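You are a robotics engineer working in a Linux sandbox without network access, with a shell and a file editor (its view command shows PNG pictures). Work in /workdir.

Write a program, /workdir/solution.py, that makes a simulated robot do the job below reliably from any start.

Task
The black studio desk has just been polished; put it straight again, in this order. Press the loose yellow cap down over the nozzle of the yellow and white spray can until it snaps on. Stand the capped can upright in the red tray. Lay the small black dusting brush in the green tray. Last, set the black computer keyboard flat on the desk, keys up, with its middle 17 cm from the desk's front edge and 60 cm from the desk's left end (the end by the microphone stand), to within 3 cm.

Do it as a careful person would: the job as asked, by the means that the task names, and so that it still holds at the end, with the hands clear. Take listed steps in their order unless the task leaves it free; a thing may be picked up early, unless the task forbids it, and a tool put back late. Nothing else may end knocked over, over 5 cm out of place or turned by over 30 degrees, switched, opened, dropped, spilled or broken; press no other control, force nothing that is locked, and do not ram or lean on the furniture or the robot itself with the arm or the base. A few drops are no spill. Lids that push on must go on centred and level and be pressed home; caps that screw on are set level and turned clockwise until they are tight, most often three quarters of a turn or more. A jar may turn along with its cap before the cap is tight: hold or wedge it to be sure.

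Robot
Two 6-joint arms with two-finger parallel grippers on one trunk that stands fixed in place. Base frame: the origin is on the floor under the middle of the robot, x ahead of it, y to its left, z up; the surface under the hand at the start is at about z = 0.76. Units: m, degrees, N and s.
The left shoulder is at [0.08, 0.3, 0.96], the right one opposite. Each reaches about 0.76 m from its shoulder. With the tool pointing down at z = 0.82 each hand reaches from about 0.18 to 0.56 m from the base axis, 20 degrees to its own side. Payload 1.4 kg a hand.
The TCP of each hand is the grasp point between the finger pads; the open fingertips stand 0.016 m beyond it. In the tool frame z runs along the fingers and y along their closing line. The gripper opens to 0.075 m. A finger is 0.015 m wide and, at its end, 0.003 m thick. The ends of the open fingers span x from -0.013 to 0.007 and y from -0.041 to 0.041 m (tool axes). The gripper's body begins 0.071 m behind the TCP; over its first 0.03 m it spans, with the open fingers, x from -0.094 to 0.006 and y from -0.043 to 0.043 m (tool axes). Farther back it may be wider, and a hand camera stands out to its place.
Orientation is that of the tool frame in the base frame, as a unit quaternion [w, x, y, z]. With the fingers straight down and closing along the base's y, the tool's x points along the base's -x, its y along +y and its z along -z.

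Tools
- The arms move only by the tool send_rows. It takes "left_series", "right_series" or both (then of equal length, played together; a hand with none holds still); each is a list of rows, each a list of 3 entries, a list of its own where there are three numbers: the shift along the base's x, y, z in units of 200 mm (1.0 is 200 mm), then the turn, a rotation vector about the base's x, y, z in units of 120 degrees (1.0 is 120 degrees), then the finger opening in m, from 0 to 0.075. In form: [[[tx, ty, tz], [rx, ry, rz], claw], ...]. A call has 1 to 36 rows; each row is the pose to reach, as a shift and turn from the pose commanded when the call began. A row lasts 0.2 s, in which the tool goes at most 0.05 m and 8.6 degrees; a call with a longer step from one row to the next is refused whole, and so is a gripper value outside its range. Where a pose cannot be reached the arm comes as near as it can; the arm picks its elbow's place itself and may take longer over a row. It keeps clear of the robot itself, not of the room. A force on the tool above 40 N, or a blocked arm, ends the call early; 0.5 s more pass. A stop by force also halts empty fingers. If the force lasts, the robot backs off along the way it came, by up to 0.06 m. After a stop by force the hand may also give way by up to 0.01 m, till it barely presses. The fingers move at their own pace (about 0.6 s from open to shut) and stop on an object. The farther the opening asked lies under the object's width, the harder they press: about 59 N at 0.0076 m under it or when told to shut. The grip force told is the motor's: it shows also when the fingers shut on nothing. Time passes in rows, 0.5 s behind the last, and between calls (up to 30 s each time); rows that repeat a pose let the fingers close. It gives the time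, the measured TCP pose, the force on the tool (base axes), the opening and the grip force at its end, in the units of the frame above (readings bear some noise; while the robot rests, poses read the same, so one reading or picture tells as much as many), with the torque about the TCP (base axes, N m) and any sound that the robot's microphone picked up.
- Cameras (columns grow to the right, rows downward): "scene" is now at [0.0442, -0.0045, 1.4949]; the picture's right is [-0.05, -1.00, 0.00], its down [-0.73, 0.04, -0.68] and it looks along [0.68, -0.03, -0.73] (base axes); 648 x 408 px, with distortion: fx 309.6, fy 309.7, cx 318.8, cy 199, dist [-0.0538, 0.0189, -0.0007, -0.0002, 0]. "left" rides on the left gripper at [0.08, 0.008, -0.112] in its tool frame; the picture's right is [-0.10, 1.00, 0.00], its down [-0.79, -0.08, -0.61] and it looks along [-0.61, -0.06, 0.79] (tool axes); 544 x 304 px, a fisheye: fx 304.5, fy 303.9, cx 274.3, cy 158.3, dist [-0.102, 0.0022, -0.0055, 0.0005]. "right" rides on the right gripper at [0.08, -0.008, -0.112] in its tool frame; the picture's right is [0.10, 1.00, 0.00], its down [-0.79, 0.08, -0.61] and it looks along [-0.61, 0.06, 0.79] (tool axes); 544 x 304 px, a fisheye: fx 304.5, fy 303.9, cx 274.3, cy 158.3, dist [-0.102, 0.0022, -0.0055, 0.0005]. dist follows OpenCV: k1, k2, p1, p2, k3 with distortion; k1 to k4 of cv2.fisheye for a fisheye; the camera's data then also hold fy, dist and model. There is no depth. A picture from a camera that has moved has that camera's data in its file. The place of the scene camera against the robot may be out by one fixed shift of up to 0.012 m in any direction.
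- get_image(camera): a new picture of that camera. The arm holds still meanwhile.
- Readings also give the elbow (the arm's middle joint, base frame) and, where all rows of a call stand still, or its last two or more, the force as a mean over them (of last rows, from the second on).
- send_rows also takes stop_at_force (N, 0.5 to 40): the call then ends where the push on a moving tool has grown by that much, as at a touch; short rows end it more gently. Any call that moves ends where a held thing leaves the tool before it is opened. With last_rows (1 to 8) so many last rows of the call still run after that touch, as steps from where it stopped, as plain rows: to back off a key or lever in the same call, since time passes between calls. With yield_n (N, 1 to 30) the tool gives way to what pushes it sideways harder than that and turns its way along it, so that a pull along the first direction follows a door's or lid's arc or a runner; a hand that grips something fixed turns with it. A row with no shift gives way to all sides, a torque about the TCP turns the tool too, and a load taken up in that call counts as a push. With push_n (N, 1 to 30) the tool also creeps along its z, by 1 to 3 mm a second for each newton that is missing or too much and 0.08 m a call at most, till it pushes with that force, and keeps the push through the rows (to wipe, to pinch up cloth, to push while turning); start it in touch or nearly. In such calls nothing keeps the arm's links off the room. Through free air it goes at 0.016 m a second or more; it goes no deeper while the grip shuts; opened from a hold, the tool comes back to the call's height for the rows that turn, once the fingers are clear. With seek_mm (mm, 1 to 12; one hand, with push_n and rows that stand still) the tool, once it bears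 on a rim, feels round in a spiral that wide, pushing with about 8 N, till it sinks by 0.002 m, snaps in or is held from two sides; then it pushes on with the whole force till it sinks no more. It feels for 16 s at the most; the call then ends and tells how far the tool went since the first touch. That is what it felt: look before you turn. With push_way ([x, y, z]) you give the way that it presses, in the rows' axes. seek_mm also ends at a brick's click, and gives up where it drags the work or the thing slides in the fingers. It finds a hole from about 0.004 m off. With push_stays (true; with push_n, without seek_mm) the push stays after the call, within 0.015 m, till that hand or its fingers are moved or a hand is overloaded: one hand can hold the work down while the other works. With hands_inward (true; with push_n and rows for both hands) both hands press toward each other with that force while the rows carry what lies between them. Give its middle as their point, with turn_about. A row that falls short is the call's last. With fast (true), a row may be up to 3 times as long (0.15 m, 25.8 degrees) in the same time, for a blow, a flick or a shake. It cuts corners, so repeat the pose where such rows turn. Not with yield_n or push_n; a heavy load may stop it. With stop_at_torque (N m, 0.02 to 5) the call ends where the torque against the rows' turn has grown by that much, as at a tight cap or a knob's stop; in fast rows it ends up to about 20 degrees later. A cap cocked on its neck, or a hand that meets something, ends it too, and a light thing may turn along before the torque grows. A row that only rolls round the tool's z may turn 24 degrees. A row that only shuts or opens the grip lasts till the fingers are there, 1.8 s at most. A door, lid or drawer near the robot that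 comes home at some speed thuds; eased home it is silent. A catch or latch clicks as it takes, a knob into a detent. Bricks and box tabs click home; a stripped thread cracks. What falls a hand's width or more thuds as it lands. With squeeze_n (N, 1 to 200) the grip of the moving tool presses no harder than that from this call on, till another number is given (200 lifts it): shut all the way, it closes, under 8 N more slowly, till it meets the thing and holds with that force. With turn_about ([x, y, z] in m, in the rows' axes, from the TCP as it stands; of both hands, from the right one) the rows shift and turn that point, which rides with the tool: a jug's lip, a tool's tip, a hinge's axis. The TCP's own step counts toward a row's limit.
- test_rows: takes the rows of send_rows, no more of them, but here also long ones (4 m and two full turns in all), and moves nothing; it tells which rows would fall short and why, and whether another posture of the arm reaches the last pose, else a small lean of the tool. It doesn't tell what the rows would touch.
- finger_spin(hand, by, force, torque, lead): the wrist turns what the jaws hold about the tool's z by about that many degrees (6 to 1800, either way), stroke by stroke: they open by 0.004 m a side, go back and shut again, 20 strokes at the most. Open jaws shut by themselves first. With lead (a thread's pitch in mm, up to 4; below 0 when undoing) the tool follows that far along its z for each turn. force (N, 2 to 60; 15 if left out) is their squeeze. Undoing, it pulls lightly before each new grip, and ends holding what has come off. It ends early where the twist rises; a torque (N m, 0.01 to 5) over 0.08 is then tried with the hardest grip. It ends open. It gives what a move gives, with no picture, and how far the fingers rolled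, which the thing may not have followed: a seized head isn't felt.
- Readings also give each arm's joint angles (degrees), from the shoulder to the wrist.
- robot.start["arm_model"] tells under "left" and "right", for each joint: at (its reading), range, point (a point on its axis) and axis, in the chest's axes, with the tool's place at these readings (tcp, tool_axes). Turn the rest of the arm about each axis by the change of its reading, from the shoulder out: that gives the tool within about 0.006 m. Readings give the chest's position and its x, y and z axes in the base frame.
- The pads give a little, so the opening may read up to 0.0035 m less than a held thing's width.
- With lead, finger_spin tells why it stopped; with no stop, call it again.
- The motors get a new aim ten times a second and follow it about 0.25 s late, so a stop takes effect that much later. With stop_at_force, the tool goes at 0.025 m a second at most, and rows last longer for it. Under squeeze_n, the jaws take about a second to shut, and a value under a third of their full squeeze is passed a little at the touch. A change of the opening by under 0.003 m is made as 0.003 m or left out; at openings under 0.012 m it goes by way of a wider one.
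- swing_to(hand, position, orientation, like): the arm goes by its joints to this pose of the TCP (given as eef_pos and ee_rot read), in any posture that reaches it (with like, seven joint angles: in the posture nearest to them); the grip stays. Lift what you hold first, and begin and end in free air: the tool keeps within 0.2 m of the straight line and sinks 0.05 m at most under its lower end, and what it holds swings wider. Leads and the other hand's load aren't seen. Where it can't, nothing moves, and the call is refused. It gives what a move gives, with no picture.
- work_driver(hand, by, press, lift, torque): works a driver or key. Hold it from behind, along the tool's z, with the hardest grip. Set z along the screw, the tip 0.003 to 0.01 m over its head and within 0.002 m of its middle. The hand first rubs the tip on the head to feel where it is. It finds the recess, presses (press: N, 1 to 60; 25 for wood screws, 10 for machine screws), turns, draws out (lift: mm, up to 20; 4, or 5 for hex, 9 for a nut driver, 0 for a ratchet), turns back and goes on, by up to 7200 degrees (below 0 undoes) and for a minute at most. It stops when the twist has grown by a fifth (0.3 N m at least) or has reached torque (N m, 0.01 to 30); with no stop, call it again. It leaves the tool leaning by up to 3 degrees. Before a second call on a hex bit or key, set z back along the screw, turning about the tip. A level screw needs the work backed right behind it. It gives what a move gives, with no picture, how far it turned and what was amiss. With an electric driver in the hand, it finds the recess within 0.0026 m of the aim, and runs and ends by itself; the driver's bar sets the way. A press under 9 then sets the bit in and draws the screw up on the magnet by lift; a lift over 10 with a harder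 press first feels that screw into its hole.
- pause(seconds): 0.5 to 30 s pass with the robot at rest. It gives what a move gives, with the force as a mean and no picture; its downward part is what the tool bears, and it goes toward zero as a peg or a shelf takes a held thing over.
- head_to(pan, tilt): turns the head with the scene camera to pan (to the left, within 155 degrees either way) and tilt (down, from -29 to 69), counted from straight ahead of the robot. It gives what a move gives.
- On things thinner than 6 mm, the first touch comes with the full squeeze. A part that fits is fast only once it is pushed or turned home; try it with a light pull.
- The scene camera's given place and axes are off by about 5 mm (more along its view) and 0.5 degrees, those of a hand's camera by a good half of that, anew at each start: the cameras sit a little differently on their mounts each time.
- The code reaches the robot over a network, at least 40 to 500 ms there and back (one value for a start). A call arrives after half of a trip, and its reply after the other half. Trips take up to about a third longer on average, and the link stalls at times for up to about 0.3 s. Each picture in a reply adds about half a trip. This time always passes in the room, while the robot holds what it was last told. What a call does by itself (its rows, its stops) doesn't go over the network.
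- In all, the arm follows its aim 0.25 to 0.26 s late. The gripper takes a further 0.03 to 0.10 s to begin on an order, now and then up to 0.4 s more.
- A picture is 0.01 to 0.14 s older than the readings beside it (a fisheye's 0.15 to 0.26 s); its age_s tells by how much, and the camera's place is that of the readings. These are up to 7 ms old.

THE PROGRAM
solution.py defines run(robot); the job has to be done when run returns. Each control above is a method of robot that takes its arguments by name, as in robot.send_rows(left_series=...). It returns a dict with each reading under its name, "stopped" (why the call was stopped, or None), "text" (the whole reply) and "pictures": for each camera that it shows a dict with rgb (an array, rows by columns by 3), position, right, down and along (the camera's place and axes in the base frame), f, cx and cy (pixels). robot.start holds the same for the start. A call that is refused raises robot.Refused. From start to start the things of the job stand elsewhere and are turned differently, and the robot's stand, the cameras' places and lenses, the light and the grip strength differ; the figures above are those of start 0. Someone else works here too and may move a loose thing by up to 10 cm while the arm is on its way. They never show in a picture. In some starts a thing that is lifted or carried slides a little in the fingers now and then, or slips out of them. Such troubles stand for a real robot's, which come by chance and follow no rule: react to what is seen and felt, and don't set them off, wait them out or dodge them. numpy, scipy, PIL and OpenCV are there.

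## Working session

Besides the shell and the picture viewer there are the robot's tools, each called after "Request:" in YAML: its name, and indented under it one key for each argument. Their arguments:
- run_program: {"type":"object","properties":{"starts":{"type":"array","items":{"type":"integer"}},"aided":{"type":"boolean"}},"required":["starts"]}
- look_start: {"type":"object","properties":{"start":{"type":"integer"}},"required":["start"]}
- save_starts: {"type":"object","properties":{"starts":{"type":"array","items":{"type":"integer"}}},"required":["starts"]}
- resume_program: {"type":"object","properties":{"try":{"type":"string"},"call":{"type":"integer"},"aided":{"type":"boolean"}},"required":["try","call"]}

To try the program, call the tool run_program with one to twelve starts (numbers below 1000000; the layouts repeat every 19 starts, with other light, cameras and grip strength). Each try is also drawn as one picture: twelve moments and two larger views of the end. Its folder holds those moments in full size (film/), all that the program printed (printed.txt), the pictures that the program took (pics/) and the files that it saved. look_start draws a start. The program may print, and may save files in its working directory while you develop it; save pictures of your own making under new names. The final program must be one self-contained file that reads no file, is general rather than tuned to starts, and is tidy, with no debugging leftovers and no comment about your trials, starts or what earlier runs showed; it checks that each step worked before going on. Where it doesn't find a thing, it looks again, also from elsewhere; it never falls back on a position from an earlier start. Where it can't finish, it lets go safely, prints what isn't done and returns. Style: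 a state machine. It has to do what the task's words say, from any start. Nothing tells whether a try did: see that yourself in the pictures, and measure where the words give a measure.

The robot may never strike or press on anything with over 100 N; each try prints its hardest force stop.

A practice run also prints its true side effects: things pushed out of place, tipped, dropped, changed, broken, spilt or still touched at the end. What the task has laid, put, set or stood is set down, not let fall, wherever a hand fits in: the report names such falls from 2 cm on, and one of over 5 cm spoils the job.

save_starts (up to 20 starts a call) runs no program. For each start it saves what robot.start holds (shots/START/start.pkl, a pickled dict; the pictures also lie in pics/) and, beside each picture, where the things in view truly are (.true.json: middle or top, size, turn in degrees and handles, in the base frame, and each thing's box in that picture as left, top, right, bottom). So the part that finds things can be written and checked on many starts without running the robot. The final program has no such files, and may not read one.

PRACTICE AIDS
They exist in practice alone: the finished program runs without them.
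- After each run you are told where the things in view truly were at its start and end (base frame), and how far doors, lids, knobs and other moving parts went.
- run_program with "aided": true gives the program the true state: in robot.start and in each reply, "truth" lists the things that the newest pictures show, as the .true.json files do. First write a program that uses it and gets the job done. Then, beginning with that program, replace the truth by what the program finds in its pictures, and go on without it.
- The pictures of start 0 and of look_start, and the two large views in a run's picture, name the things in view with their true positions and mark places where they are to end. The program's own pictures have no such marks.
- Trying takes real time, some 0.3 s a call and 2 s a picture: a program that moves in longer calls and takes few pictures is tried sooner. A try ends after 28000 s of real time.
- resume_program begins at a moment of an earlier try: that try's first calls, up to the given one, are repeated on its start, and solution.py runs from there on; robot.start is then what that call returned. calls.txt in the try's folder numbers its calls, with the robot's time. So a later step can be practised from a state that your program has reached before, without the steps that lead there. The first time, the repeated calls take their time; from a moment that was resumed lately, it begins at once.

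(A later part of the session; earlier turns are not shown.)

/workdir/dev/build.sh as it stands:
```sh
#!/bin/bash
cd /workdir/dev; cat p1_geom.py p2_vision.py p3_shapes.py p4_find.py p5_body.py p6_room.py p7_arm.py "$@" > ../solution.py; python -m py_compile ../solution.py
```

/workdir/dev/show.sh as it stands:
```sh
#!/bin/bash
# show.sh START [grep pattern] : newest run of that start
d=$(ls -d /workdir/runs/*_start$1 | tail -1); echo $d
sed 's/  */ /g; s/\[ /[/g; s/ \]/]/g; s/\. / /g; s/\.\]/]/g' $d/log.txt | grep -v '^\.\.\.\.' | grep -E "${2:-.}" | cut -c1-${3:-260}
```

```bash
cd /workdir/dev && cat p7_arm.py x_log.py x_dbg.py; cat t41.py | head -60
```

```text
# ---------------------------------------------------------------- the robot

STIFFNESS = np.array([80.0, 80.0, 80.0, 10.0, 10.0, 10.0])  # of the joints, N m per radian
FRICTION = np.array([0.1, 0.48, 0.33, 0.2, 0.14, 0.15])  # degrees by which the joints trail, as a first guess
MOST_DRIFT = np.array([1.5, 3.0, 3.0, 3.0, 2.0, 2.0])  # degrees that may be made up for in free air
OPEN = 0.075


class Link:
    """The robot's controls and its newest readings."""

    def __init__(self, robot):
        self.robot = robot
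        self.readings = robot.start
        self.heard_snap = False

    def call(self, control, **arguments):
        try:
            reply = getattr(self.robot, control)(**arguments)
        except self.robot.Refused as refusal:
            raise Trouble(f"{control} was refused: {refusal}") from refusal
        if "left_eef_pos" in reply:
            self.readings = reply
        self.heard_snap |= any(row.startswith("heard") and "snap" in row for row in reply["text"].splitlines())
        return reply

    def picture(self, camera):
        return self.call("get_image", camera=camera)["pictures"][camera]


class Arm:
    """One arm. Poses are true ones: `error` leads from the tool as read to the tool as seen.
    The joints are soft, so commands lead the wanted angles by `drift`, by the friction in each
    joint's `way`, and by what it takes to exert `force`."""

    def __init__(self, link, side):
        start = link.readings
        self.link, self.side = link, side
        self.kinematics = Kinematics(start["arm_model"][side], np.array(start["chest position"]))
        self.base = self.kinematics.points[0] * [1, 1, 0]
        self.mount = self.reading.inv() @ lens_pose(start["pictures"][side])
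        self.error, self.usual_error = Pose(), None
        self.command = self.aim = self.reading
        self.claw = OPEN
        self.drift, self.way, self.force = np.zeros(6), np.zeros(6), np.zeros(3)
        self.friction = FRICTION.copy()

    def read(self, name):
        return self.link.readings[f"{self.side}_{name}"]

    @property
    def reading(self):
        w, x, y, z = self.read("ee_rot")
        return Pose(self.read("eef_pos"), Rotation.from_quat([x, y, z, w]).as_matrix())

    @property
    def pose(self):
        return self.reading @ self.error

    @property
    def joints(self):
        return np.array(self.read("joint angles"))[self.kinematics.keep]

    @property
    def width(self):
        return self.read("grip_width")

    def solve(self, pose, near=None):
        return self.kinematics.inverse(pose @ self.error.inv(), near)

    def slack(self, pose):
        """Degrees that the tightest joint has left at the pose, before its end, a stretched
        elbow or the hand's camera meeting the upper arm; negative if out of reach."""
        q = self.solve(pose)
        if q is None:
            return -1.0
        low, high = self.kinematics.range.T
        gap = off_segment(pose.apply(HAND_CAMERA), *self.kinematics.forward(q)[1][1:3]) - 0.055
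        return float(min((q - low).min(), (high - q).min(), (q[2] - 12) / 2, 168 - q[2], np.degrees(gap / 0.15)))

    def raised(self, pose, z, drawn_in=0.0):
        """The pose at no less than this height, drawn toward the arm's base till it is in reach."""
        pose, inward = pose.shifted(max(z - pose.p[2], 0.0) * UP), -level(self.bearing(pose.p))
        spare = max(np.hypot(*(pose.p - self.base)[:2]) - 0.26, 0.0)
        for shift in np.arange(min(drawn_in, spare), spare, 0.015):
            if self.slack(pose.shifted(shift * inward)) > 2:
                return pose.shifted(shift * inward)
        return pose.shifted(spare * inward)

    def polar(self, bearing, radius, z, pitch=0.0):
        return Pose(self.base + radius * level(bearing) + z * UP, tool_axes(bearing, pitch))

    def bearing(self, point):
        return heading(point - self.base)

    def wrist(self, pose):
        """The wrist's frame with the tool at this pose. It hinges in the arm's upright plane."""
        centre = pose.apply(WRIST_CENTRE)
        hinge = level(self.bearing(centre) + 90)
        x = unit(np.cross(hinge, pose.R[:, 2]))
        return Pose(centre, np.c_[x, hinge, np.cross(x, hinge)])

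    def sweep(self, start, goal, step=7.0):
        """Poses on the way between two poses that is straight in the joints; None if there is none."""
        a, b = self.solve(start), self.solve(goal)
        if a is None or b is None:
            return None
        count = int(np.abs(b - a).max() / step) + 1
        return [self.kinematics.forward(q)[0] @ self.error for q in np.linspace(a, b, count + 1)[1:-1]] + [goal]

    def give(self, jacobian, force):
        """The angles by which the joints give while the tool exerts this force."""
        return np.degrees(jacobian[:3].T @ force / STIFFNESS)

    def commands(self, poses, force):
        """What to command so that the tool passes the poses while its force changes to `force`."""
        q, commands = self.joints, []
        for pose, exerted in zip(poses, np.linspace(self.force, force, len(poses) + 1)[1:]):
            wanted = self.solve(pose, q)
            if wanted is None:
                raise Trouble(f"the {self.side} arm cannot reach")
            self.way = np.where(np.abs(wanted - q) > 0.07, np.sign(wanted - q), self.way)
            q = wanted
            tool, _, jacobian = self.kinematics.forward(q)
            lead = self.drift + self.way * self.friction + self.give(jacobian, exerted)
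            commands.append((pose @ self.error.inv()).nudged(self.kinematics.forward(q + lead)[0].minus(tool)))
        return commands

    def rows(self, commands):
        rows, spin = [], np.zeros(3)
        for command in commands:
            shift, nearest = np.split(command.minus(self.command), 2)
            other_way = nearest - 2 * np.pi * unit(nearest)
            spin = other_way if np.linalg.norm(other_way - spin) < np.linalg.norm(nearest - spin) else nearest
            rows.append([(shift / 0.2).tolist(), (np.degrees(spin) / 120).tolist(), self.claw])
        return {self.side + "_series": rows}

    def can_follow(self, poses):
        """Asks the robot, which knows its own body, whether the poses are in reach."""
        poses = poses[::-(len(poses) // 36 + 1)][::-1]
        try:
            reply = self.link.call("test_rows", **self.rows([pose @ self.error.inv() for pose in poses]))
        except Trouble:
            return False
        return "fall short" not in reply["text"]

    def send(self, commands, **options):
        """Plays commands, in steps that a row can take."""
        steps = []
        for command in commands:
            steps += line(steps[-1] if steps else self.command, command, 0.048, 8.3)
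        for first in range(0, len(steps), 36):
            batch = steps[first:first + 36]
            reply = self.link.call("send_rows", **self.rows(batch), **options)
            self.command = batch[-1]
            if reply["stopped"] or "out of reach" in reply["text"]:
                self.link.call("pause", seconds=1.0)
                self.command = self.reading
            elif "leant on" not in reply["text"]:
                continue
            self.aim, self.drift, self.force = self.pose, np.zeros(6), np.zeros(3)
            raise Trouble(f"the {self.side} arm was hindered: {reply['stopped'] or 'by its reach or by a touch'}")

    def follow(self, poses, force=None, free=True):
        """Moves through the poses. In free air, what is missed at the end is made up for from then on."""
        force = self.force if force is None else np.array(force, float)
        way, joints = self.way, self.joints
        commands = self.commands(poses, force)
        self.aim, self.force = poses[-1], force
        self.send(commands + commands[-1:])
        if free:
            short = self.in_joints(self.missed)
            turned_back = (way * self.way < 0) & (np.abs(self.joints - joints).max() < 5)
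            friction = np.clip(self.friction + 0.4 * short * self.way * turned_back, 0.5 * FRICTION, 1.7 * FRICTION)
            self.drift = np.clip(self.drift + 0.9 * short - (friction - self.friction) * self.way, -MOST_DRIFT, MOST_DRIFT)
            self.friction = friction

    @property
    def missed(self):
        return self.aim.minus(self.pose)

    @property
    def strain(self):
        """Degrees by which the wrist is bent away from its command."""
        return float(np.degrees(np.linalg.norm(self.command.minus(self.reading)[3:])))

    def in_joints(self, delta):
        jacobian = self.kinematics.forward(self.joints)[2]
        return np.degrees(np.linalg.solve(jacobian.T @ jacobian + 1e-5 * np.eye(6), jacobian.T @ delta))

    def move(self, goal, step=0.025, **how):
        self.follow(line(self.aim, goal, step), **how)

    def settle(self, goal, within=0.0015, step=0.02, force=None):
        """Moves to the goal in free air, and on until the readings show it there."""
        drifts = []
        for _ in range(5):
            drifts.append(self.drift)
            self.move(goal, step, force=force)
            if np.linalg.norm(self.missed * [1, 1, 0.6, 0.1, 0.1, 0.1]) < within:
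                return
        if np.linalg.norm(self.missed[:3]) > 0.006:
            self.aim, self.drift = self.pose, drifts[0]
            raise Trouble(f"the {self.side} hand is held up")
        if np.abs(self.drift - drifts[1]).max() > 1.0:  # what no lead makes up for is a touch, not drift
            self.drift = drifts[1]

    def bear_on(self, way, sticks=False):
        """In touch with something: returns the force along `way` that would undo the present lag,
        and makes up for the part of the miss that this force does not explain. Where the touch
        sticks, a small miss to the side is let be, as making up for it would only press sideways."""
        jacobian = self.kinematics.forward(self.joints)[2]
        per_newton = jacobian @ np.radians(self.give(jacobian, way))
        lacking = (self.missed[:3] @ way) / (per_newton[:3] @ way)
        unexplained = self.missed - lacking * per_newton
        if sticks:
            aside = self.missed[:3] - (self.missed[:3] @ way) * way
            unexplained[:3] = aside - np.clip(aside, -0.0015, 0.0015)
        self.drift = self.drift + 0.6 * self.in_joints(unexplained)
        return lacking

    def grip(self, opening, rows=5, **options):
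        self.claw = opening
        self.send([self.command] * rows, **options)

    def view(self):
        """A picture of the hand's camera, placed by what is known of the hand's error."""
        view = View(self.link.picture(self.side), self.mount)
        view.pose = view.told @ self.error
        view.prior = view.told @ (self.usual_error or Pose())
        view.spread = spread(0.004, 0.003, 1.2, 1.2) if self.usual_error else spread(0.005, 0.005, 4.0, 4.0)
        for solid in finger_solids(self.width) + [PALM]:
            view.paint_hull(view.free, view.pose.apply(solid), 0, 6)
        return view

    def learn(self, view):
        error = view.told.inv() @ view.pose
        self.aim, self.error = self.aim @ self.error.inv() @ error, error
        usual = self.usual_error or error
        self.usual_error = usual.nudged(0.25 * error.minus(usual))

    def solids(self):
        return ([self.pose.apply(solid) for solid in hand_solids(self.width)]
                + [self.wrist(self.pose).apply(solid) for solid in WRIST]
                + link_solids(self.kinematics.forward(self.joints)[1]))


class Head:
    """The scene camera. For each direction, `errors` lead from its pose as told to its pose as fitted."""

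    def __init__(self, link, arms):
        self.link, self.arms = link, arms
        self.errors, self.direction = {}, None

    def view(self, direction):
        if direction != self.direction:
            self.link.call("head_to", pan=direction[0], tilt=direction[1])
            self.direction = direction
        view = View(self.link.picture("scene"))
        view.pose = view.prior = view.told @ self.errors.get(direction, Pose())
        view.spread = spread(0.002, 0.002, 0.15, 0.15) if direction in self.errors else spread(0.012, 0.008, 0.7, 0.6)
        for arm in self.arms:
            for solid in arm.solids():
                view.paint_hull(view.free, solid, 0, 3)
        return view

    def learn(self, view):
        self.errors[self.direction] = view.told.inv() @ view.pose


def line(start, goal, step=0.025, turn_step=6.0):
    """Poses on the straight way from the start, which is left out, to the goal."""
    delta = goal.minus(start)
    count = int(max(np.linalg.norm(delta[:3]) / step, np.degrees(np.linalg.norm(delta[3:])) / turn_step)) + 1
    return [start.nudged(delta * k / count) for k in range(1, count + 1)]


import pickle as _pk, builtins as _bi, traceback as _tb
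np.set_printoptions(precision=4, suppress=True, linewidth=200)
_out=open('log.txt','w')
def dbg(*a): _bi.print(*a,file=_out,flush=True)
def print(*a): _bi.print(*a); dbg('!!',*a)
def pr(d): return np.r_[d[:3]*1000,np.degrees(d[3:])].round(1)
LOG=[]
_call=Link.call
def _logged(self,control,**kw):
    if not LOG: LOG.append(('start',self.robot.start))
    r=_call(self,control,**kw); LOG.append((control,r))
    if 'heard' in r['text'] or r.get('stopped'): dbg('   **',len(LOG)-1,r.get('stopped') or '',[l for l in r['text'].split('\n') if 'heard' in l])
    return r
Link.call=_logged
_follow=Arm.follow
MOVES=[]
def _f(self,poses,force=None,free=True):
    q0=self.joints
    try: return _follow(self,poses,force,free)
    finally:
        MOVES.append(dict(i=len(LOG)-1,side=self.side,free=free,n=len(poses),q0=q0,q=self.joints,lag=self.in_joints(self.command.minus(self.reading)),short=self.in_joints(self.missed),way=self.way,friction=self.friction,force=self.force,width=self.width))
        r=LOG[-1][1]
        extra=[l for l in r['text'].split('\n') if not l.startswith(('left_','right_','chest','head','time_s','stop')) and 'joints allow' not in l and 'heard' not in l]
        dbg(' ',len(LOG)-1,self.side[0],(self.pose.p*1000).round().astype(int),'miss',pr(self.missed),*(['F',self.force.round(1)] if self.force.any() else []),*(['ft',self.read('ft_force'),'lag',pr(np.r_[np.linalg.norm(self.command.minus(self.reading)[:3]),0,0,np.linalg.norm(self.command.minus(self.reading)[3:])])[[0,3]]] if np.linalg.norm(self.force)>3.5 else []),'w%.1f'%(self.width*1000),*extra)
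Arm.follow=_f
def save(): _pk.dump(LOG,open('log.pkl','wb')); _pk.dump(MOVES,open('moves.pkl','wb'))
_look=Job.look
STATE=[]
def _dump(self,views,tag):
    STATE.append((len(LOG)-1,tag,[(v.pose.p,v.pose.R) for v in views],{n:(type(t.shape).__name__+(str(t.shape.roll) if type(t.shape) is Brush else ''),t.pose.p,t.pose.R) for n,t in self.room.things.items()}))
def _lk(self):
    views=_look(self); room=self.room; out=''
    for n in room.small:
        t=room[n]
        if max(t.in_sight(v) for v in views)<0.1 and n!=self.held: continue
        out+=f" {n[:3]}{'' if room.shows(n,views) else '!' if room.lacks(n,views) else '?'} {(t.pose.p*1000).round().astype(int)} {t.support(views[0]):.1f}/{t.support(views[1]):.1f}"+(f" tilt {t.pose.tilt:.1f}" if n==self.held else '')
    dbg('   L',len(LOG)-1,'err',pr(self.right.error.minus(Pose())),out,'inhand '+str((self.hold.pose.p*1000).round(1)) if self.held else '')
    _dump(self,views,'look'); return views
Job.look=_lk
def _wrap(name):
    f=getattr(Job,name)
    def g(self):
        dbg('==',name,len(LOG),'t',self.link.readings['time_s']); r=f(self)
        if name=='survey':
            dbg('   S',{n:(*(t.pose.p[:2]*1000).round().astype(int).tolist(),round(t.pose.yaw)) for n,t in self.room.things.items()},'off',self.keyboard_off()[:2] if 'keyboard' in self.room else None,'spare %.4f %.4f'%(self.spare_in('red tray','can'),self.spare_in('green tray','brush')))
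        return r
    setattr(Job,name,g)
for _n in 'survey fetch_can take_cap bring_cap seat_cap press_cap take_can lift_can stand_can take_brush lay_brush shift_keyboard back_off put_down finish give_up'.split(): _wrap(_n)
def run(robot):
    try: Job(robot).run()
    except Exception:
        dbg(_tb.format_exc()); raise
    finally:
        save(); _pk.dump(STATE,open('state.pkl','wb'))
from lib import *
exec(open('p7_arm.py').read()); exec(open('p8_job.py').read())
class R: pass
def job_of(s):
    r=R(); r.start=pickle.load(open(f'/workdir/shots/{s}/start.pkl','rb')); j=Job(r)
    T=json.load(open(glob.glob(f'/workdir/shots/{s}/pics/*scene*.true.json')[0]))['things']; t=true_things(T)
    c=t['corner']; t.setdefault('cap',on_desk(c.p[0]+.1,c.p[1]-.905))
    for k,n in dict(corner='desk',red='red tray',green='green tray',can='can',cap='cap',brush='brush',keyboard='keyboard').items():
        p=t[k]
        if k=='keyboard': p=Pose(p.p,about_z(p.yaw+90))
        j.room.things[n]=Thing(SHAPES[n],p)
    return j
if __name__=='__main__':
  for s in range(19):
    j=job_of(s); j.room.things.pop('cap'); j.room.things['can']=Thing(SHAPES['capped can'],j.room['red tray'].pose)
    o=j.brush_grasps(); b=j.room['brush'].pose
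    best={}
    for c,p in o:
        pitch=round(np.degrees(np.arccos(-p[2].R[2,2])),-1); best[pitch]=min(best.get(pitch,999),round(c-0.4*abs(pitch-10)))
    print(s,b.p[:2],round(wrap(b.yaw-j.right.bearing(b.p),180)),best)
```

```bash
cd /workdir/dev && ./build.sh p8_job.py x_log.py x_dbg.py && python -m pyflakes ../solution.py 2>&1 | head; sed -i 's/j.brush_grasps()/j.brush_grasps(0.048)/' t41.py && timeout 500 python t41.py | head -20; cat sm.sh
```

```text
python3.13: No module named pyflakes
0 [ 0.413 -0.145] 7 {np.float64(10.0): 43, np.float64(20.0): 14, np.float64(30.0): 1, np.float64(40.0): 0}
1 [ 0.336 -0.289] 39 {np.float64(0.0): 15, np.float64(10.0): 17, np.float64(20.0): 9, np.float64(30.0): 3, np.float64(40.0): 31}
2 [ 0.349 -0.367] 18 {np.float64(0.0): 14, np.float64(10.0): 16, np.float64(20.0): 8, np.float64(30.0): 37}
3 [ 0.394 -0.326] -89 {np.float64(0.0): 18, np.float64(10.0): 19, np.float64(20.0): 12, np.float64(30.0): 5, np.float64(40.0): 24}
4 [ 0.295 -0.258] -59 {np.float64(10.0): 18, np.float64(20.0): 10, np.float64(0.0): 16, np.float64(30.0): 30, np.float64(40.0): 32}
5 [ 0.334 -0.142] -59 {np.float64(0.0): 26, np.float64(10.0): 18, np.float64(20.0): 10, np.float64(30.0): 29, np.float64(40.0): 32}
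6 [ 0.316 -0.153] -50 {np.float64(0.0): 22, np.float64(10.0): 17, np.float64(20.0): 10, np.float64(30.0): 38}
7 [ 0.423 -0.168] -12 {np.float64(0.0): 14, np.float64(10.0): 15, np.float64(20.0): 8, np.float64(30.0): 1, np.float64(40.0): 1}
8 [ 0.309 -0.257] 33 {np.float64(0.0): 15, np.float64(10.0): 16, np.float64(20.0): 9, np.float64(30.0): 27, np.float64(40.0): 31}
9 [ 0.404 -0.182] -71 {np.float64(10.0): 36, np.float64(20.0): 17, np.float64(0.0): 20, np.float64(30.0): 4, np.float64(40.0): 3}
10 [ 0.352 -0.282] 19 {np.float64(0.0): 14, np.float64(10.0): 16, np.float64(20.0): 8, np.float64(30.0): 12, np.float64(40.0): 30}
11 [ 0.379 -0.218] -77 {np.float64(0.0): 18, np.float64(10.0): 19, np.float64(20.0): 11, np.float64(30.0): 5, np.float64(40.0): 4}
12 [ 0.382 -0.099] 16 {np.float64(0.0): 14, np.float64(10.0): 15, np.float64(20.0): 8, np.float64(30.0): 2, np.float64(40.0): 1}
13 [ 0.334 -0.192] 68 {np.float64(0.0): 17, np.float64(10.0): 18, np.float64(20.0): 11, np.float64(30.0): 4, np.float64(40.0): 3}
14 [ 0.339 -0.297] 36 {np.float64(0.0): 15, np.float64(10.0): 16, np.float64(20.0): 9, np.float64(30.0): 6, np.float64(40.0): 31}
15 [ 0.297 -0.229] 20 {np.float64(0.0): 14, np.float64(10.0): 16, np.float64(20.0): 9, np.float64(30.0): 37}
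16 [ 0.368 -0.14 ] -20 {np.float64(10.0): 50, np.float64(20.0): 16, np.float64(30.0): 2, np.float64(40.0): 30}
17 [ 0.487 -0.17 ] 77 {np.float64(10.0): 41, np.float64(20.0): 25, np.float64(30.0): 34, np.float64(40.0): 21}
18 [ 0.398 -0.26 ] -28 {np.float64(10.0): 28, np.float64(20.0): 9, np.float64(30.0): 2, np.float64(40.0): 1}
#!/bin/bash
# sm.sh STARTS... : short summary
for s in "$@"; do d=$(ls -d /workdir/runs/*_start$s | tail -1); python - $d <<'P'
import sys,re
t=open(sys.argv[1]+'/log.txt').read().split('\n'); out=[]
for i,l in enumerate(t):
    if l.startswith('=='): out.append(l.split()[1].replace('survey','.').replace('shift_keyboard','kb'))
    elif l.startswith('!!'): out.append('<'+l[3:].split(': ',1)[-1]+'>')
    elif '**' in l:
        m=re.search(r'F \[.*?(-[\d.]+) *\] ft \[.*, (.*?)\]',t[i+1]) if i+1<len(t) else None
        out.append('**'+re.sub(r'\s+',' ',l.replace('**','').strip())[:70]+(f' F{m.group(1)} ft{m.group(2)}' if m else ''))
print(sys.argv[1][14:],' '.join(out))
P
done
```

Request:
run_program:
  starts: [64,70,76,69,75]

```text
start 64: the program ran to its end; ended at 319 s after 240 calls; force stops 0; side effects: none; picture: runs/035_start64/film.png
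truly, at the start (base frame, m): furniture polish can middle [0.551, -0.072, 0.857], turned 21.0 degrees; reject tray top [0.58, -0.23, 0.763], turned -90.0 degrees; dusting brush middle [0.423, -0.168, 0.777], turned -172.0 degrees; tested tray top [0.53, -0.35, 0.763], turned 0.0 degrees; computer keyboard middle [0.534, 0.359, 0.768], turned -91.0 degrees; studio desk middle [0.76, -0.622, 0.384], turned -90.0 degrees; right control key middle [0.486, 0.301, 0.784], slid to -0.0 (shut 0.0, open 0.004); left key middle [0.485, 0.276, 0.784], slid to -0.0 (shut 0.0, open 0.004); menu key middle [0.486, 0.325, 0.784], slid to -0.0 (shut 0.0, open 0.004); down key middle [0.485, 0.257, 0.784], slid to -0.0 (shut 0.0, open 0.004); function key middle [0.486, 0.348, 0.784], slid to -0.0 (shut 0.0, open 0.004); right key middle [0.485, 0.238, 0.784], slid to -0.0 (shut 0.0, open 0.004); right shift key middle [0.505, 0.315, 0.784], slid to -0.0 (shut 0.0, open 0.004); right alt key middle [0.487, 0.371, 0.784], slid to -0.0 (shut 0.0, open 0.004); up key middle [0.504, 0.257, 0.784], slid to -0.0 (shut 0.0, open 0.004); slash key middle [0.505, 0.35, 0.784], slid to -0.0 (shut 0.0, open 0.004)
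truly, at the end (base frame, m): furniture polish can middle [0.585, -0.233, 0.86], turned 20.0 degrees; reject tray top [0.58, -0.23, 0.763], turned -90.0 degrees; dusting brush middle [0.53, -0.349, 0.78], turned -179.0 degrees; tested tray top [0.53, -0.35, 0.763], turned 0.0 degrees; computer keyboard middle [0.533, 0.206, 0.768], turned -90.0 degrees; studio desk middle [0.76, -0.622, 0.384], turned -90.0 degrees; microfiber cloth middle [0.468, -0.552, 0.763], its own corners [[0.358, -0.459, 0.763], [0.374, -0.656, 0.763], [0.571, -0.641, 0.766], [0.556, -0.445, 0.763]], 100% lying open; tested tray middle [0.53, -0.35, 0.772], turned 0.0 degrees; metronome weight middle [0.61, -0.625, 0.902], slid to 0.04 (shut 0.0, open 0.075); lid middle [0.585, -0.233, 0.953], turned -63.0 degrees; metronome rod middle [0.61, -0.625, 0.877], turned to 0.0 degrees (shut 0.0, open 22.0); metronome middle [0.649, -0.625, 0.86], turned -90.0 degrees; reject tray middle [0.58, -0.23, 0.772], turned -90.0 degrees; wireless mouse middle [0.67, -0.4, 0.779], turned -90.0 degrees
truly, parts that move: right control key slides from 0 (shut) to 4 (open) mm: -0 at the start, -0 to -0 on the way, -0 at the end; left key slides from 0 (shut) to 4 (open) mm: -0 at the start, -0 to -0 on the way, -0 at the end; menu key slides from 0 (shut) to 4 (open) mm: -0 at the start, -0 to -0 on the way, -0 at the end; down key slides from 0 (shut) to 4 (open) mm: -0 at the start, -0 to -0 on the way, -0 at the end; function key slides from 0 (shut) to 4 (open) mm: -0 at the start, -0 to -0 on the way, -0 at the end; right key slides from 0 (shut) to 4 (open) mm: -0 at the start, -0 to -0 on the way, -0 at the end; right shift key slides from 0 (shut) to 4 (open) mm: -0 at the start, -0 to -0 on the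 way, -0 at the end; right alt key slides from 0 (shut) to 4 (open) mm: -0 at the start, -0 to -0 on the way, -0 at the end
take_brush: the brush is not where it should be
The desk is put straight.

start 70: the program ran to its end; ended at 299 s after 241 calls; force stops 0; side effects: none; picture: runs/035_start70/film.png
truly, at the start (base frame, m): furniture polish can middle [0.514, -0.046, 0.857], turned 69.0 degrees; reject tray top [0.53, -0.23, 0.763], turned -90.0 degrees; dusting brush middle [0.334, -0.192, 0.777], turned 89.0 degrees; tested tray top [0.48, -0.35, 0.763], turned 0.0 degrees; computer keyboard middle [0.379, 0.208, 0.768], turned -91.0 degrees; studio desk middle [0.71, -0.622, 0.384], turned -90.0 degrees; t key middle [0.389, 0.306, 0.784], slid to -0.0 (shut 0.0, open 0.004); six key middle [0.408, 0.296, 0.784], slid to -0.0 (shut 0.0, open 0.004); y key middle [0.389, 0.287, 0.784], slid to -0.0 (shut 0.0, open 0.004); five key middle [0.408, 0.315, 0.784], slid to -0.0 (shut 0.0, open 0.004); seven key middle [0.407, 0.278, 0.784], slid to -0.0 (shut 0.0, open 0.004); r key middle [0.389, 0.325, 0.784], slid to -0.0 (shut 0.0, open 0.004); g key middle [0.37, 0.302, 0.784], slid to -0.0 (shut 0.0, open 0.004); h key middle [0.37, 0.283, 0.784], slid to -0.0 (shut 0.0, open 0.004); u key middle [0.388, 0.269, 0.784], slid to -0.0 (shut 0.0, open 0.004); f key middle [0.37, 0.32, 0.784], slid to -0.0 (shut 0.0, open 0.004)
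truly, at the end (base frame, m): furniture polish can middle [0.532, -0.231, 0.86], turned 60.0 degrees; reject tray top [0.53, -0.23, 0.763], turned -90.0 degrees; dusting brush middle [0.48, -0.351, 0.78], turned 0.0 degrees; tested tray top [0.48, -0.35, 0.763], turned 0.0 degrees; computer keyboard middle [0.466, 0.204, 0.768], turned -90.0 degrees; studio desk middle [0.71, -0.622, 0.384], turned -90.0 degrees; microfiber cloth middle [0.418, -0.552, 0.763], its own corners [[0.308, -0.459, 0.763], [0.324, -0.656, 0.763], [0.521, -0.641, 0.766], [0.506, -0.445, 0.763]], 100% lying open; tested tray middle [0.48, -0.35, 0.772], turned 0.0 degrees; lid middle [0.532, -0.231, 0.953], turned -98.0 degrees; metronome rod middle [0.56, -0.625, 0.877], turned to 0.0 degrees (shut 0.0, open 22.0); metronome middle [0.599, -0.625, 0.86], turned -90.0 degrees; wireless mouse middle [0.62, -0.4, 0.779], turned -90.0 degrees; reject tray middle [0.53, -0.23, 0.772], turned -90.0 degrees; charging plug middle [0.599, -0.253, 0.763], turned -100.0 degrees; control key middle [0.419, 0.403, 0.784], slid to -0.0 (shut 0.0, open 0.004)
truly, parts that move: t key slides from 0 (shut) to 4 (open) mm: -0 at the start, -0 to -0 on the way, -0 at the end; six key slides from 0 (shut) to 4 (open) mm: -0 at the start, -0 to -0 on the way, -0 at the end; y key slides from 0 (shut) to 4 (open) mm: -0 at the start, -0 to -0 on the way, -0 at the end; five key slides from 0 (shut) to 4 (open) mm: -0 at the start, -0 to -0 on the way, -0 at the end; seven key slides from 0 (shut) to 4 (open) mm: -0 at the start, -0 to -0 on the way, -0 at the end; r key slides from 0 (shut) to 4 (open) mm: -0 at the start, -0 to -0 on the way, -0 at the end; g key slides from 0 (shut) to 4 (open) mm: -0 at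 the start, -0 to -0 on the way, -0 at the end; h key slides from 0 (shut) to 4 (open) mm: -0 at the start, -0 to -0 on the way, -0 at the end
put_down: the right arm was hindered: stopped in row 4 (right hand): the held thing left the tool; the commanded pose is now the measured one
The desk is put straight.

start 76: the program ran to its end; ended at 311 s after 256 calls; force stops 0; side effects: none; picture: runs/035_start76/film.png
truly, at the start (base frame, m): furniture polish can middle [0.547, -0.022, 0.857], turned 81.0 degrees; reject tray top [0.53, -0.13, 0.763], turned -90.0 degrees; dusting brush middle [0.413, -0.145, 0.777], turned -149.0 degrees; tested tray top [0.48, -0.25, 0.763], turned 0.0 degrees; computer keyboard middle [0.418, 0.46, 0.768], turned -91.0 degrees; studio desk middle [0.71, -0.522, 0.384], turned -90.0 degrees; keypad five key middle [0.406, 0.297, 0.784], slid to -0.0 (shut 0.0, open 0.004); keypad two key middle [0.387, 0.297, 0.784], slid to -0.0 (shut 0.0, open 0.004); keypad four key middle [0.406, 0.315, 0.784], slid to -0.0 (shut 0.0, open 0.004); keypad one key middle [0.387, 0.315, 0.784], slid to -0.0 (shut 0.0, open 0.004); keypad six key middle [0.405, 0.278, 0.784], slid to -0.0 (shut 0.0, open 0.004); keypad three key middle [0.387, 0.278, 0.784], slid to -0.0 (shut 0.0, open 0.004); keypad eight key middle [0.424, 0.296, 0.784], slid to -0.0 (shut 0.0, open 0.004); keypad seven key middle [0.425, 0.315, 0.784], slid to -0.0 (shut 0.0, open 0.004); keypad zero key middle [0.368, 0.306, 0.784], slid to -0.0 (shut 0.0, open 0.004); keypad nine key middle [0.424, 0.278, 0.784], slid to -0.0 (shut 0.0, open 0.004)
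truly, at the end (base frame, m): furniture polish can middle [0.53, -0.128, 0.86], turned 87.0 degrees; reject tray top [0.53, -0.13, 0.763], turned -90.0 degrees; dusting brush middle [0.482, -0.252, 0.78], turned 180.0 degrees; tested tray top [0.48, -0.25, 0.763], turned 0.0 degrees; computer keyboard middle [0.468, 0.312, 0.768], turned -90.0 degrees; studio desk middle [0.71, -0.522, 0.384], turned -90.0 degrees; microfiber cloth middle [0.418, -0.452, 0.763], its own corners [[0.308, -0.359, 0.763], [0.324, -0.556, 0.763], [0.521, -0.541, 0.766], [0.506, -0.345, 0.763]], 100% lying open; metronome weight middle [0.56, -0.525, 0.902], slid to 0.04 (shut 0.0, open 0.075); metronome rod middle [0.56, -0.525, 0.877], turned to 0.0 degrees (shut 0.0, open 22.0); metronome middle [0.599, -0.525, 0.86], turned -90.0 degrees; tested tray middle [0.48, -0.25, 0.772], turned 0.0 degrees; lid middle [0.53, -0.128, 0.953], turned -97.0 degrees; metronome winding key middle [0.61, -0.596, 0.79], turned to 0.0 degrees (shut 0.0, open 360.0); control key middle [0.419, 0.511, 0.784], slid to -0.0 (shut 0.0, open 0.004); wireless mouse middle [0.62, -0.3, 0.779], turned -90.0 degrees; system key middle [0.419, 0.487, 0.784], slid to -0.0 (shut 0.0, open 0.004)
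truly, parts that move: keypad five key slides from 0 (shut) to 4 (open) mm: -0 at the start, -0 to -0 on the way, -0 at the end; keypad two key slides from 0 (shut) to 4 (open) mm: -0 at the start, -0 to -0 on the way, -0 at the end; keypad four key slides from 0 (shut) to 4 (open) mm: -0 at the start, -0 to -0 on the way, -0 at the end; keypad one key slides from 0 (shut) to 4 (open) mm: -0 at the start, -0 to -0 on the way, -0 at the end; keypad six key slides from 0 (shut) to 4 (open) mm: -0 at the start, -0 to -0 on the way, -0 at the end; keypad three key slides from 0 (shut) to 4 (open) mm: -0 at the start, -0 to -0 on the way, -0 at the end; keypad eight key slides from 0 (shut) to 4 (open) mm: -0 at the start, -0 to -0 on the way, -0 at the end; keypad seven key slides from 0 (shut) to 4 (open) mm: -0 at the start, -0 to -0 on the way, -0 at the end
The desk is put straight.

start 69: the program ran to its end; ended at 315 s after 265 calls; force stops 0; side effects: none; picture: runs/035_start69/film.png
truly, at the start (base frame, m): furniture polish can middle [0.503, 0.024, 0.857], turned -138.0 degrees; reject tray top [0.53, -0.13, 0.763], turned -90.0 degrees; dusting brush middle [0.382, -0.099, 0.777], turned -132.0 degrees; tested tray top [0.48, -0.25, 0.763], turned 0.0 degrees; computer keyboard middle [0.369, 0.373, 0.768], turned -91.0 degrees; studio desk middle [0.71, -0.522, 0.384], turned -90.0 degrees; insert key middle [0.395, 0.288, 0.784], slid to -0.0 (shut 0.0, open 0.004); backspace key middle [0.396, 0.321, 0.784], slid to -0.0 (shut 0.0, open 0.004); backslash key middle [0.377, 0.317, 0.784], slid to -0.0 (shut 0.0, open 0.004); f twelve key middle [0.42, 0.312, 0.784], slid to -0.0 (shut 0.0, open 0.004); delete key middle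 [0.376, 0.289, 0.784], slid to -0.0 (shut 0.0, open 0.004); print key middle [0.42, 0.288, 0.784], slid to -0.0 (shut 0.0, open 0.004); home key middle [0.395, 0.27, 0.784], slid to -0.0 (shut 0.0, open 0.004); f eleven key middle [0.42, 0.33, 0.784], slid to -0.0 (shut 0.0, open 0.004); end key middle [0.376, 0.27, 0.784], slid to -0.0 (shut 0.0, open 0.004); scroll key middle [0.42, 0.269, 0.784], slid to -0.0 (shut 0.0, open 0.004)
truly, at the end (base frame, m): furniture polish can middle [0.53, -0.131, 0.86], turned -140.0 degrees; reject tray top [0.53, -0.13, 0.763], turned -90.0 degrees; dusting brush middle [0.483, -0.248, 0.78], turned -178.0 degrees; tested tray top [0.48, -0.25, 0.763], turned 0.0 degrees; computer keyboard middle [0.467, 0.306, 0.768], turned -89.0 degrees; studio desk middle [0.71, -0.522, 0.384], turned -90.0 degrees; microfiber cloth middle [0.418, -0.452, 0.763], its own corners [[0.308, -0.359, 0.763], [0.324, -0.556, 0.763], [0.521, -0.541, 0.766], [0.506, -0.345, 0.763]], 100% lying open; metronome weight middle [0.56, -0.525, 0.902], slid to 0.04 (shut 0.0, open 0.075); metronome rod middle [0.56, -0.525, 0.877], turned to 0.0 degrees (shut 0.0, open 22.0); metronome middle [0.599, -0.525, 0.86], turned -90.0 degrees; tested tray middle [0.48, -0.25, 0.772], turned 0.0 degrees; metronome winding key middle [0.61, -0.596, 0.79], turned to 0.0 degrees (shut 0.0, open 360.0); lid middle [0.53, -0.131, 0.953], turned -109.0 degrees; wireless mouse middle [0.62, -0.3, 0.779], turned -90.0 degrees; control key middle [0.417, 0.504, 0.784], slid to -0.0 (shut 0.0, open 0.004); system key middle [0.417, 0.481, 0.784], slid to -0.0 (shut 0.0, open 0.004)
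truly, parts that move: insert key slides from 0 (shut) to 4 (open) mm: -0 at the start, -0 to -0 on the way, -0 at the end; backspace key slides from 0 (shut) to 4 (open) mm: -0 at the start, -0 to -0 on the way, -0 at the end; backslash key slides from 0 (shut) to 4 (open) mm: -0 at the start, -0 to -0 on the way, -0 at the end; f twelve key slides from 0 (shut) to 4 (open) mm: -0 at the start, -0 to -0 on the way, -0 at the end; delete key slides from 0 (shut) to 4 (open) mm: -0 at the start, -0 to -0 on the way, -0 at the end; print key slides from 0 (shut) to 4 (open) mm: -0 at the start, -0 to -0 on the way, -0 at the end; home key slides from 0 (shut) to 4 (open) mm: -0 at the start, -0 to -0 on the way, -0 at the end; f eleven key slides from 0 (shut) to 4 (open) mm: -0 at the start, -0 to -0 on the way, -0 at the end
take_brush: the brush is not where it should be
The desk is put straight.

start 75: the program ran to its end; ended at 323 s after 221 calls; force stops 0; side effects: none; picture: runs/035_start75/film.png
truly, at the start (base frame, m): furniture polish can middle [0.553, -0.06, 0.857], turned 116.0 degrees; reject tray top [0.53, -0.23, 0.763], turned -90.0 degrees; dusting brush middle [0.398, -0.26, 0.777], turned 159.0 degrees; tested tray top [0.48, -0.35, 0.763], turned 0.0 degrees; computer keyboard middle [0.366, 0.203, 0.768], turned -91.0 degrees; studio desk middle [0.71, -0.622, 0.384], turned -90.0 degrees; six key middle [0.395, 0.291, 0.784], slid to -0.0 (shut 0.0, open 0.004); five key middle [0.395, 0.31, 0.784], slid to -0.0 (shut 0.0, open 0.004); t key middle [0.376, 0.301, 0.784], slid to -0.0 (shut 0.0, open 0.004); seven key middle [0.394, 0.273, 0.784], slid to -0.0 (shut 0.0, open 0.004); f four key middle [0.419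, 0.31, 0.784], slid to -0.0 (shut 0.0, open 0.004); y key middle [0.376, 0.282, 0.784], slid to -0.0 (shut 0.0, open 0.004); f five key middle [0.419, 0.282, 0.784], slid to -0.0 (shut 0.0, open 0.004); r key middle [0.376, 0.32, 0.784], slid to -0.0 (shut 0.0, open 0.004); four key middle [0.395, 0.329, 0.784], slid to -0.0 (shut 0.0, open 0.004); f three key middle [0.42, 0.328, 0.784], slid to -0.0 (shut 0.0, open 0.004)
truly, at the end (base frame, m): furniture polish can middle [0.532, -0.232, 0.86], turned 112.0 degrees; reject tray top [0.53, -0.23, 0.763], turned -90.0 degrees; dusting brush middle [0.481, -0.35, 0.78], turned -180.0 degrees; tested tray top [0.48, -0.35, 0.763], turned 0.0 degrees; computer keyboard middle [0.47, 0.197, 0.768], turned -90.0 degrees; studio desk middle [0.71, -0.622, 0.384], turned -90.0 degrees; microfiber cloth middle [0.418, -0.552, 0.763], its own corners [[0.308, -0.459, 0.763], [0.324, -0.656, 0.763], [0.521, -0.641, 0.766], [0.506, -0.445, 0.763]], 100% lying open; tested tray middle [0.48, -0.35, 0.772], turned 0.0 degrees; lid middle [0.532, -0.232, 0.953], turned -99.0 degrees; metronome rod middle [0.56, -0.625, 0.877], turned to 0.0 degrees (shut 0.0, open 22.0); metronome middle [0.599, -0.625, 0.86], turned -90.0 degrees; wireless mouse middle [0.62, -0.4, 0.779], turned -90.0 degrees; reject tray middle [0.53, -0.23, 0.772], turned -90.0 degrees; charging plug middle [0.599, -0.253, 0.763], turned -100.0 degrees
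truly, parts that move: six key slides from 0 (shut) to 4 (open) mm: -0 at the start, -0 to -0 on the way, -0 at the end; five key slides from 0 (shut) to 4 (open) mm: -0 at the start, -0 to -0 on the way, -0 at the end; t key slides from 0 (shut) to 4 (open) mm: -0 at the start, -0 to -0 on the way, -0 at the end; seven key slides from 0 (shut) to 4 (open) mm: -0 at the start, -0 to -0 on the way, -0 at the end; f four key slides from 0 (shut) to 4 (open) mm: -0 at the start, -0 to -0 on the way, -0 at the end; y key slides from 0 (shut) to 4 (open) mm: -0 at the start, -0 to -0 on the way, -0 at the end; f five key slides from 0 (shut) to 4 (open) mm: -0 at the start, -0 to -0 on the way, -0 at the end; r key slides from 0 (shut) to 4 (open) mm: -0 at the start, -0 to -0 on the way, -0 at the end
take_brush: the brush is not where it should be
The desk is put straight.
```

```bash
cd /workdir/dev && ./sm.sh 64 70 76 69 75; ./show.sh 70 '==|!!|\*\*|  L |  S ' 220 | head -60
```

```text
035_start64 . take_cap fetch_can put_down . take_cap bring_cap seat_cap press_cap **104 ['heard: snap'] F-24. ft18.7 lift_can stand_can . take_brush <the brush is not where it should be> back_off . take_brush lay_brush . kb . finish <The desk is put straight.>
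035_start70 . take_cap fetch_can put_down **33 stopped in row 4 (right hand): the held thing left the tool; the co <the right arm was hindered: stopped in row 4 (right hand): the held thing left the tool; the commanded pose is now the measured one> back_off . take_cap fetch_can put_down . take_cap bring_cap seat_cap press_cap **126 ['heard: snap'] F-18. ft16.3 lift_can stand_can . take_brush lay_brush . kb . finish <The desk is put straight.>
035_start76 . take_cap fetch_can put_down . take_cap bring_cap seat_cap press_cap **97 ['heard: snap'] F-16. ft14.4 lift_can stand_can . take_brush lay_brush . kb . kb . finish <The desk is put straight.>
035_start69 . take_cap fetch_can put_down . take_cap bring_cap seat_cap press_cap **101 ['heard: snap'] F-16. ft14.8 lift_can stand_can . take_brush <the brush is not where it should be> back_off . take_brush lay_brush . kb . kb . finish <The desk is put straight.>
035_start75 . take_cap fetch_can put_down . take_cap bring_cap seat_cap press_cap **93 ['heard: snap'] F-18. ft14.5 lift_can stand_can . take_brush <the brush is not where it should be> back_off . take_brush lay_brush . kb . finish <The desk is put straight.>
/workdir/runs/035_start70
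== survey 3 t 3.2
== take_cap 16 t 20.1
== fetch_can 16 t 20.1
== put_down 32 t 35.6
 ** 33 stopped in row 4 (right hand): the held thing left the tool; the commanded pose is now the measured one []
!! put_down: the right arm was hindered: stopped in row 4 (right hand): the held thing left the tool; the commanded pose is now the measured one
== back_off 35 t 39.8
== survey 38 t 44.5
== take_cap 47 t 56.8
== fetch_can 47 t 56.8
== put_down 65 t 77.3
== survey 80 t 96.1
== take_cap 86 t 104.0
== bring_cap 102 t 124.1
== seat_cap 112 t 135.4
== press_cap 118 t 138.5
 ** 126 ['heard: snap']
== lift_can 132 t 151.9
== stand_can 136 t 156.1
== survey 157 t 176.5
== take_brush 163 t 184.6
== lay_brush 181 t 208.9
== survey 198 t 227.8
== shift_keyboard 204 t 235.8
== survey 236 t 286.2
== finish 242 t 298.7
!! The desk is put straight.
```

```bash
cd /workdir/dev && for s in 64 69 75; do ./show.sh $s '==|!!|\*\*|   L |   S ' 260 | awk '/take_brush/{f=1} f' | head -14; done; ./show.sh 70 '.' 200 | sed -n 2,40p
```

```text
== take_brush 140 t 170.2
!! take_brush: the brush is not where it should be
== back_off 146 t 181.1
== survey 146 t 181.1
== take_brush 152 t 190.4
== lay_brush 168 t 209.8
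== survey 185 t 229.4
== shift_keyboard 191 t 238.2
== survey 236 t 310.1
== finish 241 t 319.0
!! The desk is put straight.
== take_brush 136 t 142.4
!! take_brush: the brush is not where it should be
== back_off 142 t 152.6
== survey 142 t 152.6
== take_brush 148 t 163.0
== lay_brush 164 t 182.2
== survey 182 t 201.3
== shift_keyboard 188 t 208.8
== survey 225 t 255.5
== shift_keyboard 230 t 262.1
== survey 261 t 304.3
== finish 266 t 314.8
!! The desk is put straight.
== take_brush 131 t 171.8
!! take_brush: the brush is not where it should be
== back_off 137 t 184.4
== survey 137 t 184.4
== take_brush 143 t 193.8
== lay_brush 160 t 215.9
== survey 177 t 238.8
== shift_keyboard 183 t 248.1
== survey 216 t 308.4
== finish 222 t 321.9
!! The desk is put straight.
 1 r [358 -300 957] miss [2.1 0.3 2.7 0.3 -0.3 -0.1] w74.9
 2 l [361 300 959] miss [-0.5 0.3 1 0 -0.2 -0.2] w74.9
== survey 3 t 3.2
 4 r [323 -451 999] miss [-3 1.1 0.9 -0.3 -0.2 0] w74.9
 6 l [58 558 1002] miss [2.5 2.4 -1.9 -0 -0.3 0.3] w74.9
 13 r [306 -170 1024] miss [0.8 1.5 -4.3 -0.3 0.3 0.4] w74.9
 L 15 err [-1.3 -4.5 -2.6 -1 4.1 1.9] can [520 -35 760] 1.0/1.0 cap [405 -89 760] 1.0/1.0 red [537 -220 760] 0.0/0.9 gre [486 -336 760] 1.0/0.9 bru [336 -185 760] 0.9/0.7 
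 S {'keyboard': (375, 210, -1), 'desk': (296, 804, 0), 'can': (520, -35, -177), 'cap': (405, -89, 160), 'red tray': (537, -220, -90), 'green tray': (486, -336, 0), 'brush': (336, -185, -91)} off [0.09
== take_cap 16 t 20.1
== fetch_can 16 t 20.1
 18 r [482 -58 952] miss [1.8 1.6 -0.4 0.2 -0.3 -0.2] w74.9
 L 20 err [7.5 -8.1 6 -0.5 4.5 1.9] can [519 -35 760] 1.0/1.0 cap [405 -90 760] 1.0/0.0 bru [336 -184 760] 0.9/0.0 
 21 r [489 -52 945] miss [-0.7 -0.2 -0.5 0.1 0.2 -0.2] w74.9
 22 r [501 -44 923] miss [2 -0.2 2 -0.1 -0.1 0.1] w74.9
 L 24 err [7.8 -8.7 6.6 -0.6 4.3 1.8] can [519 -35 760] 1.0/1.0 cap [405 -90 760] 1.0/0.0 bru [336 -184 760] 0.9/0.0 
 25 r [519 -35 902] miss [0.3 -0.3 -0.4 0 0.1 0] w74.9
 L 27 err [7.9 -8.9 6.7 -0.7 4.5 1.8] can [519 -35 760] 1.0/1.0 cap [405 -90 760] 1.0/0.0 bru [337 -183 760] 1.0/0.0 
 29 r [516 -37 913] miss [3.5 2.2 13.9 1.2 -1.6 0.2] w55.1
 L 31 err [6.6 -7.6 1 -0.8 4.7 1.8] can [503 -40 775] 1.0/1.0 tilt 3.1 cap [405 -90 760] 1.0/0.0 bru [337 -183 760] 1.0/0.0 inhand [95.3 2 107.3]
== put_down 32 t 35.6
 ** 33 stopped in row 4 (right hand): the held thing left the tool; the commanded pose is now the measured one []
 34 r [518 -38 985] miss [0 0 0 0 0 0] w6.9
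!! put_down: the right arm was hindered: stopped in row 4 (right hand): the held thing left the tool; the commanded pose is now the measured one
== back_off 35 t 39.8
 35 r [519 -40 982] miss [-0.9 1.2 3.1 0.1 -0.2 0.2] w0.0
 37 r [485 -57 1027] miss [-2.6 -1.7 3 -0.2 0.1 0] w74.9
== survey 38 t 44.5
 39 r [317 -446 1002] miss [2.5 -4.6 -2.4 0.1 -0.4 0] w74.9
 S {'can': (507, -35, -178), 'cap': (406, -90, 159), 'red tray': (539, -220, -90), 'green tray': (486, -339, -1), 'brush': (337, -182, -90), 'keyboard': (378, 217, -1), 'desk': (297, 815, 0)} off [0.0
== take_cap 47 t 56.8
== fetch_can 47 t 56.8
 49 r [476 -61 953] miss [-5.1 4.1 -1.4 0.6 0.1 -0.1] w74.9
 L 52 err [7.6 -7.4 6.6 -0.6 4.5 1.7] can [507 -35 760] 0.9/1.0 cap [406 -90 760] 1.0/0.0 bru [337 -182 760] 0.9/0.0 
 53 r [476 -54 947] miss [-1.6 -0.1 0.6 0.1 -0.1 0.1] w74.9
 54 r [487 -47 920] miss [3.6 1.7 4.9 0.3 -0.6 0.1] w74.9
 55 r [492 -44 925] miss [-2 -1.1 0 0 0.4 -0.2] w74.9
 L 57 err [7.7 -8.9 6.9 -0.6 4.5 1.7] can [507 -35 760] 0.9/1.0 cap [406 -90 760] 1.0/0.0 bru [337 -182 760] 1.0/0.0 
 58 r [505 -37 901] miss [1.6 1.5 0.6 -0 -0.2 0] w74.9
 L 60 err [7.8 -9.7 6.9 -0.6 4.5 1.7] can [507 -35 760] 0.9/1.0 cap [405 -90 760] 1.0/0.0 bru [337 -182 760] 1.0/0.0 
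```

```bash
cd /workdir/dev && for s in 64 69 75; do echo; grep -n -E '^==|!!|   L |   S ' /workdir/runs/035_start$s/log.txt | awk '/stand_can/{f=1} f' | grep -A7 -m1 'survey' | cut -c1-330;  grep -E '   S ' /workdir/runs/035_start$s/log.txt | grep -o "'brush': ([^)]*)" | tr '\n' ' '; done
```

```text
100:== survey 134 t 161.2
102:   S {'keyboard': (535, 352, -1), 'desk': (354, 796, 0), 'can': (592, -238, 152), 'red tray': (586, -235, -89), 'green tray': (537, -353, -2), 'brush': (428, -172, 7)} off [-0.0115 -0.1564] spare 0.0023 -0.1639
103:== take_brush 140 t 170.2
105:   L 144 err [-1.3  2.8 -9.9 -0.9 -4.5  2.6]  can [ 592 -238  763] 1.0/0.0 red? [ 586 -235  760] 1.0/0.5 gre [ 538 -353  760] 1.0/0.9 bru! [ 428 -172  760] 0.0/0.1 
107:!! take_brush: the brush is not where it should be
108:== back_off 146 t 181.1
109:== survey 146 t 181.1
111:   S {'keyboard': (535, 352, -1), 'desk': (354, 795, 0), 'can': (593, -238, 152), 'red tray': (591, -236, -89), 'green tray': (537, -354, -1), 'brush': (437, -271, 7)} off [-0.0115 -0.1567] spare 0.0067 -0.0977
'brush': (428, -170, 8) 'brush': (427, -171, 8) 'brush': (428, -172, 7) 'brush': (437, -271, 7) 'brush': (541, -352, 1) 'brush': (541, -352, 1) 
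97:== survey 130 t 134.2
99:   S {'keyboard': (368, 376, -1), 'desk': (298, 908, 0), 'can': (538, -127, 161), 'red tray': (542, -126, -87), 'green tray': (487, -245, -1), 'brush': (387, -94, 46)} off [ 0.1018 -0.0673] spare 0.0044 -0.1607
100:== take_brush 136 t 142.4
102:   L 140 err [-6.4  0.1 -0.   1.6 -0.7  1. ]  can [ 537 -127  763] 1.0/1.0 red [ 542 -126  760] 1.0/0.7 gre [ 487 -246  760] 0.0/1.0 bru! [387 -94 760] 0.3/0.0 
104:!! take_brush: the brush is not where it should be
105:== back_off 142 t 152.6
106:== survey 142 t 152.6
108:   S {'keyboard': (368, 376, -1), 'desk': (299, 908, 0), 'can': (537, -128, 177), 'red tray': (538, -127, -86), 'green tray': (486, -245, 0), 'brush': (428, -156, 52)} off [ 0.102  -0.0676] spare 0.0075 -0.1009
'brush': (383, -94, 48) 'brush': (385, -95, 46) 'brush': (387, -94, 46) 'brush': (428, -156, 52) 'brush': (487, -245, 4) 'brush': (487, -245, 1) 'brush': (487, -245, 3) 
91:== survey 125 t 162.5
93:   S {'keyboard': (362, 207, -1), 'desk': (301, 811, 0), 'can': (531, -230, 151), 'red tray': (528, -227, -89), 'green tray': (478, -345, 0), 'brush': (395, -255, -22)} off [0.1048 0.0024] spare 0.0049 -0.0847
94:== take_brush 131 t 171.8
96:   L 135 err [ 2.7  4.1 -5.3  0.3  0.7 -0.5]  can [ 531 -230  763] 1.0/0.0 red [ 528 -227  760] 1.0/0.9 gre [ 479 -344  760] 0.0/0.8 bru! [ 394 -257  760] 0.0/0.3 
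98:!! take_brush: the brush is not where it should be
99:== back_off 137 t 184.4
100:== survey 137 t 184.4
102:   S {'keyboard': (362, 207, -1), 'desk': (302, 812, -1), 'can': (531, -230, 151), 'red tray': (527, -228, -89), 'green tray': (478, -345, -1), 'brush': (357, -164, -23)} off [0.1048 0.0031] spare 0.0044 -0.1742
'brush': (392, -256, -22) 'brush': (393, -255, -23) 'brush': (395, -255, -22) 'brush': (357, -164, -23) 'brush': (481, -345, 0) 'brush': (477, -345, 0) 
```

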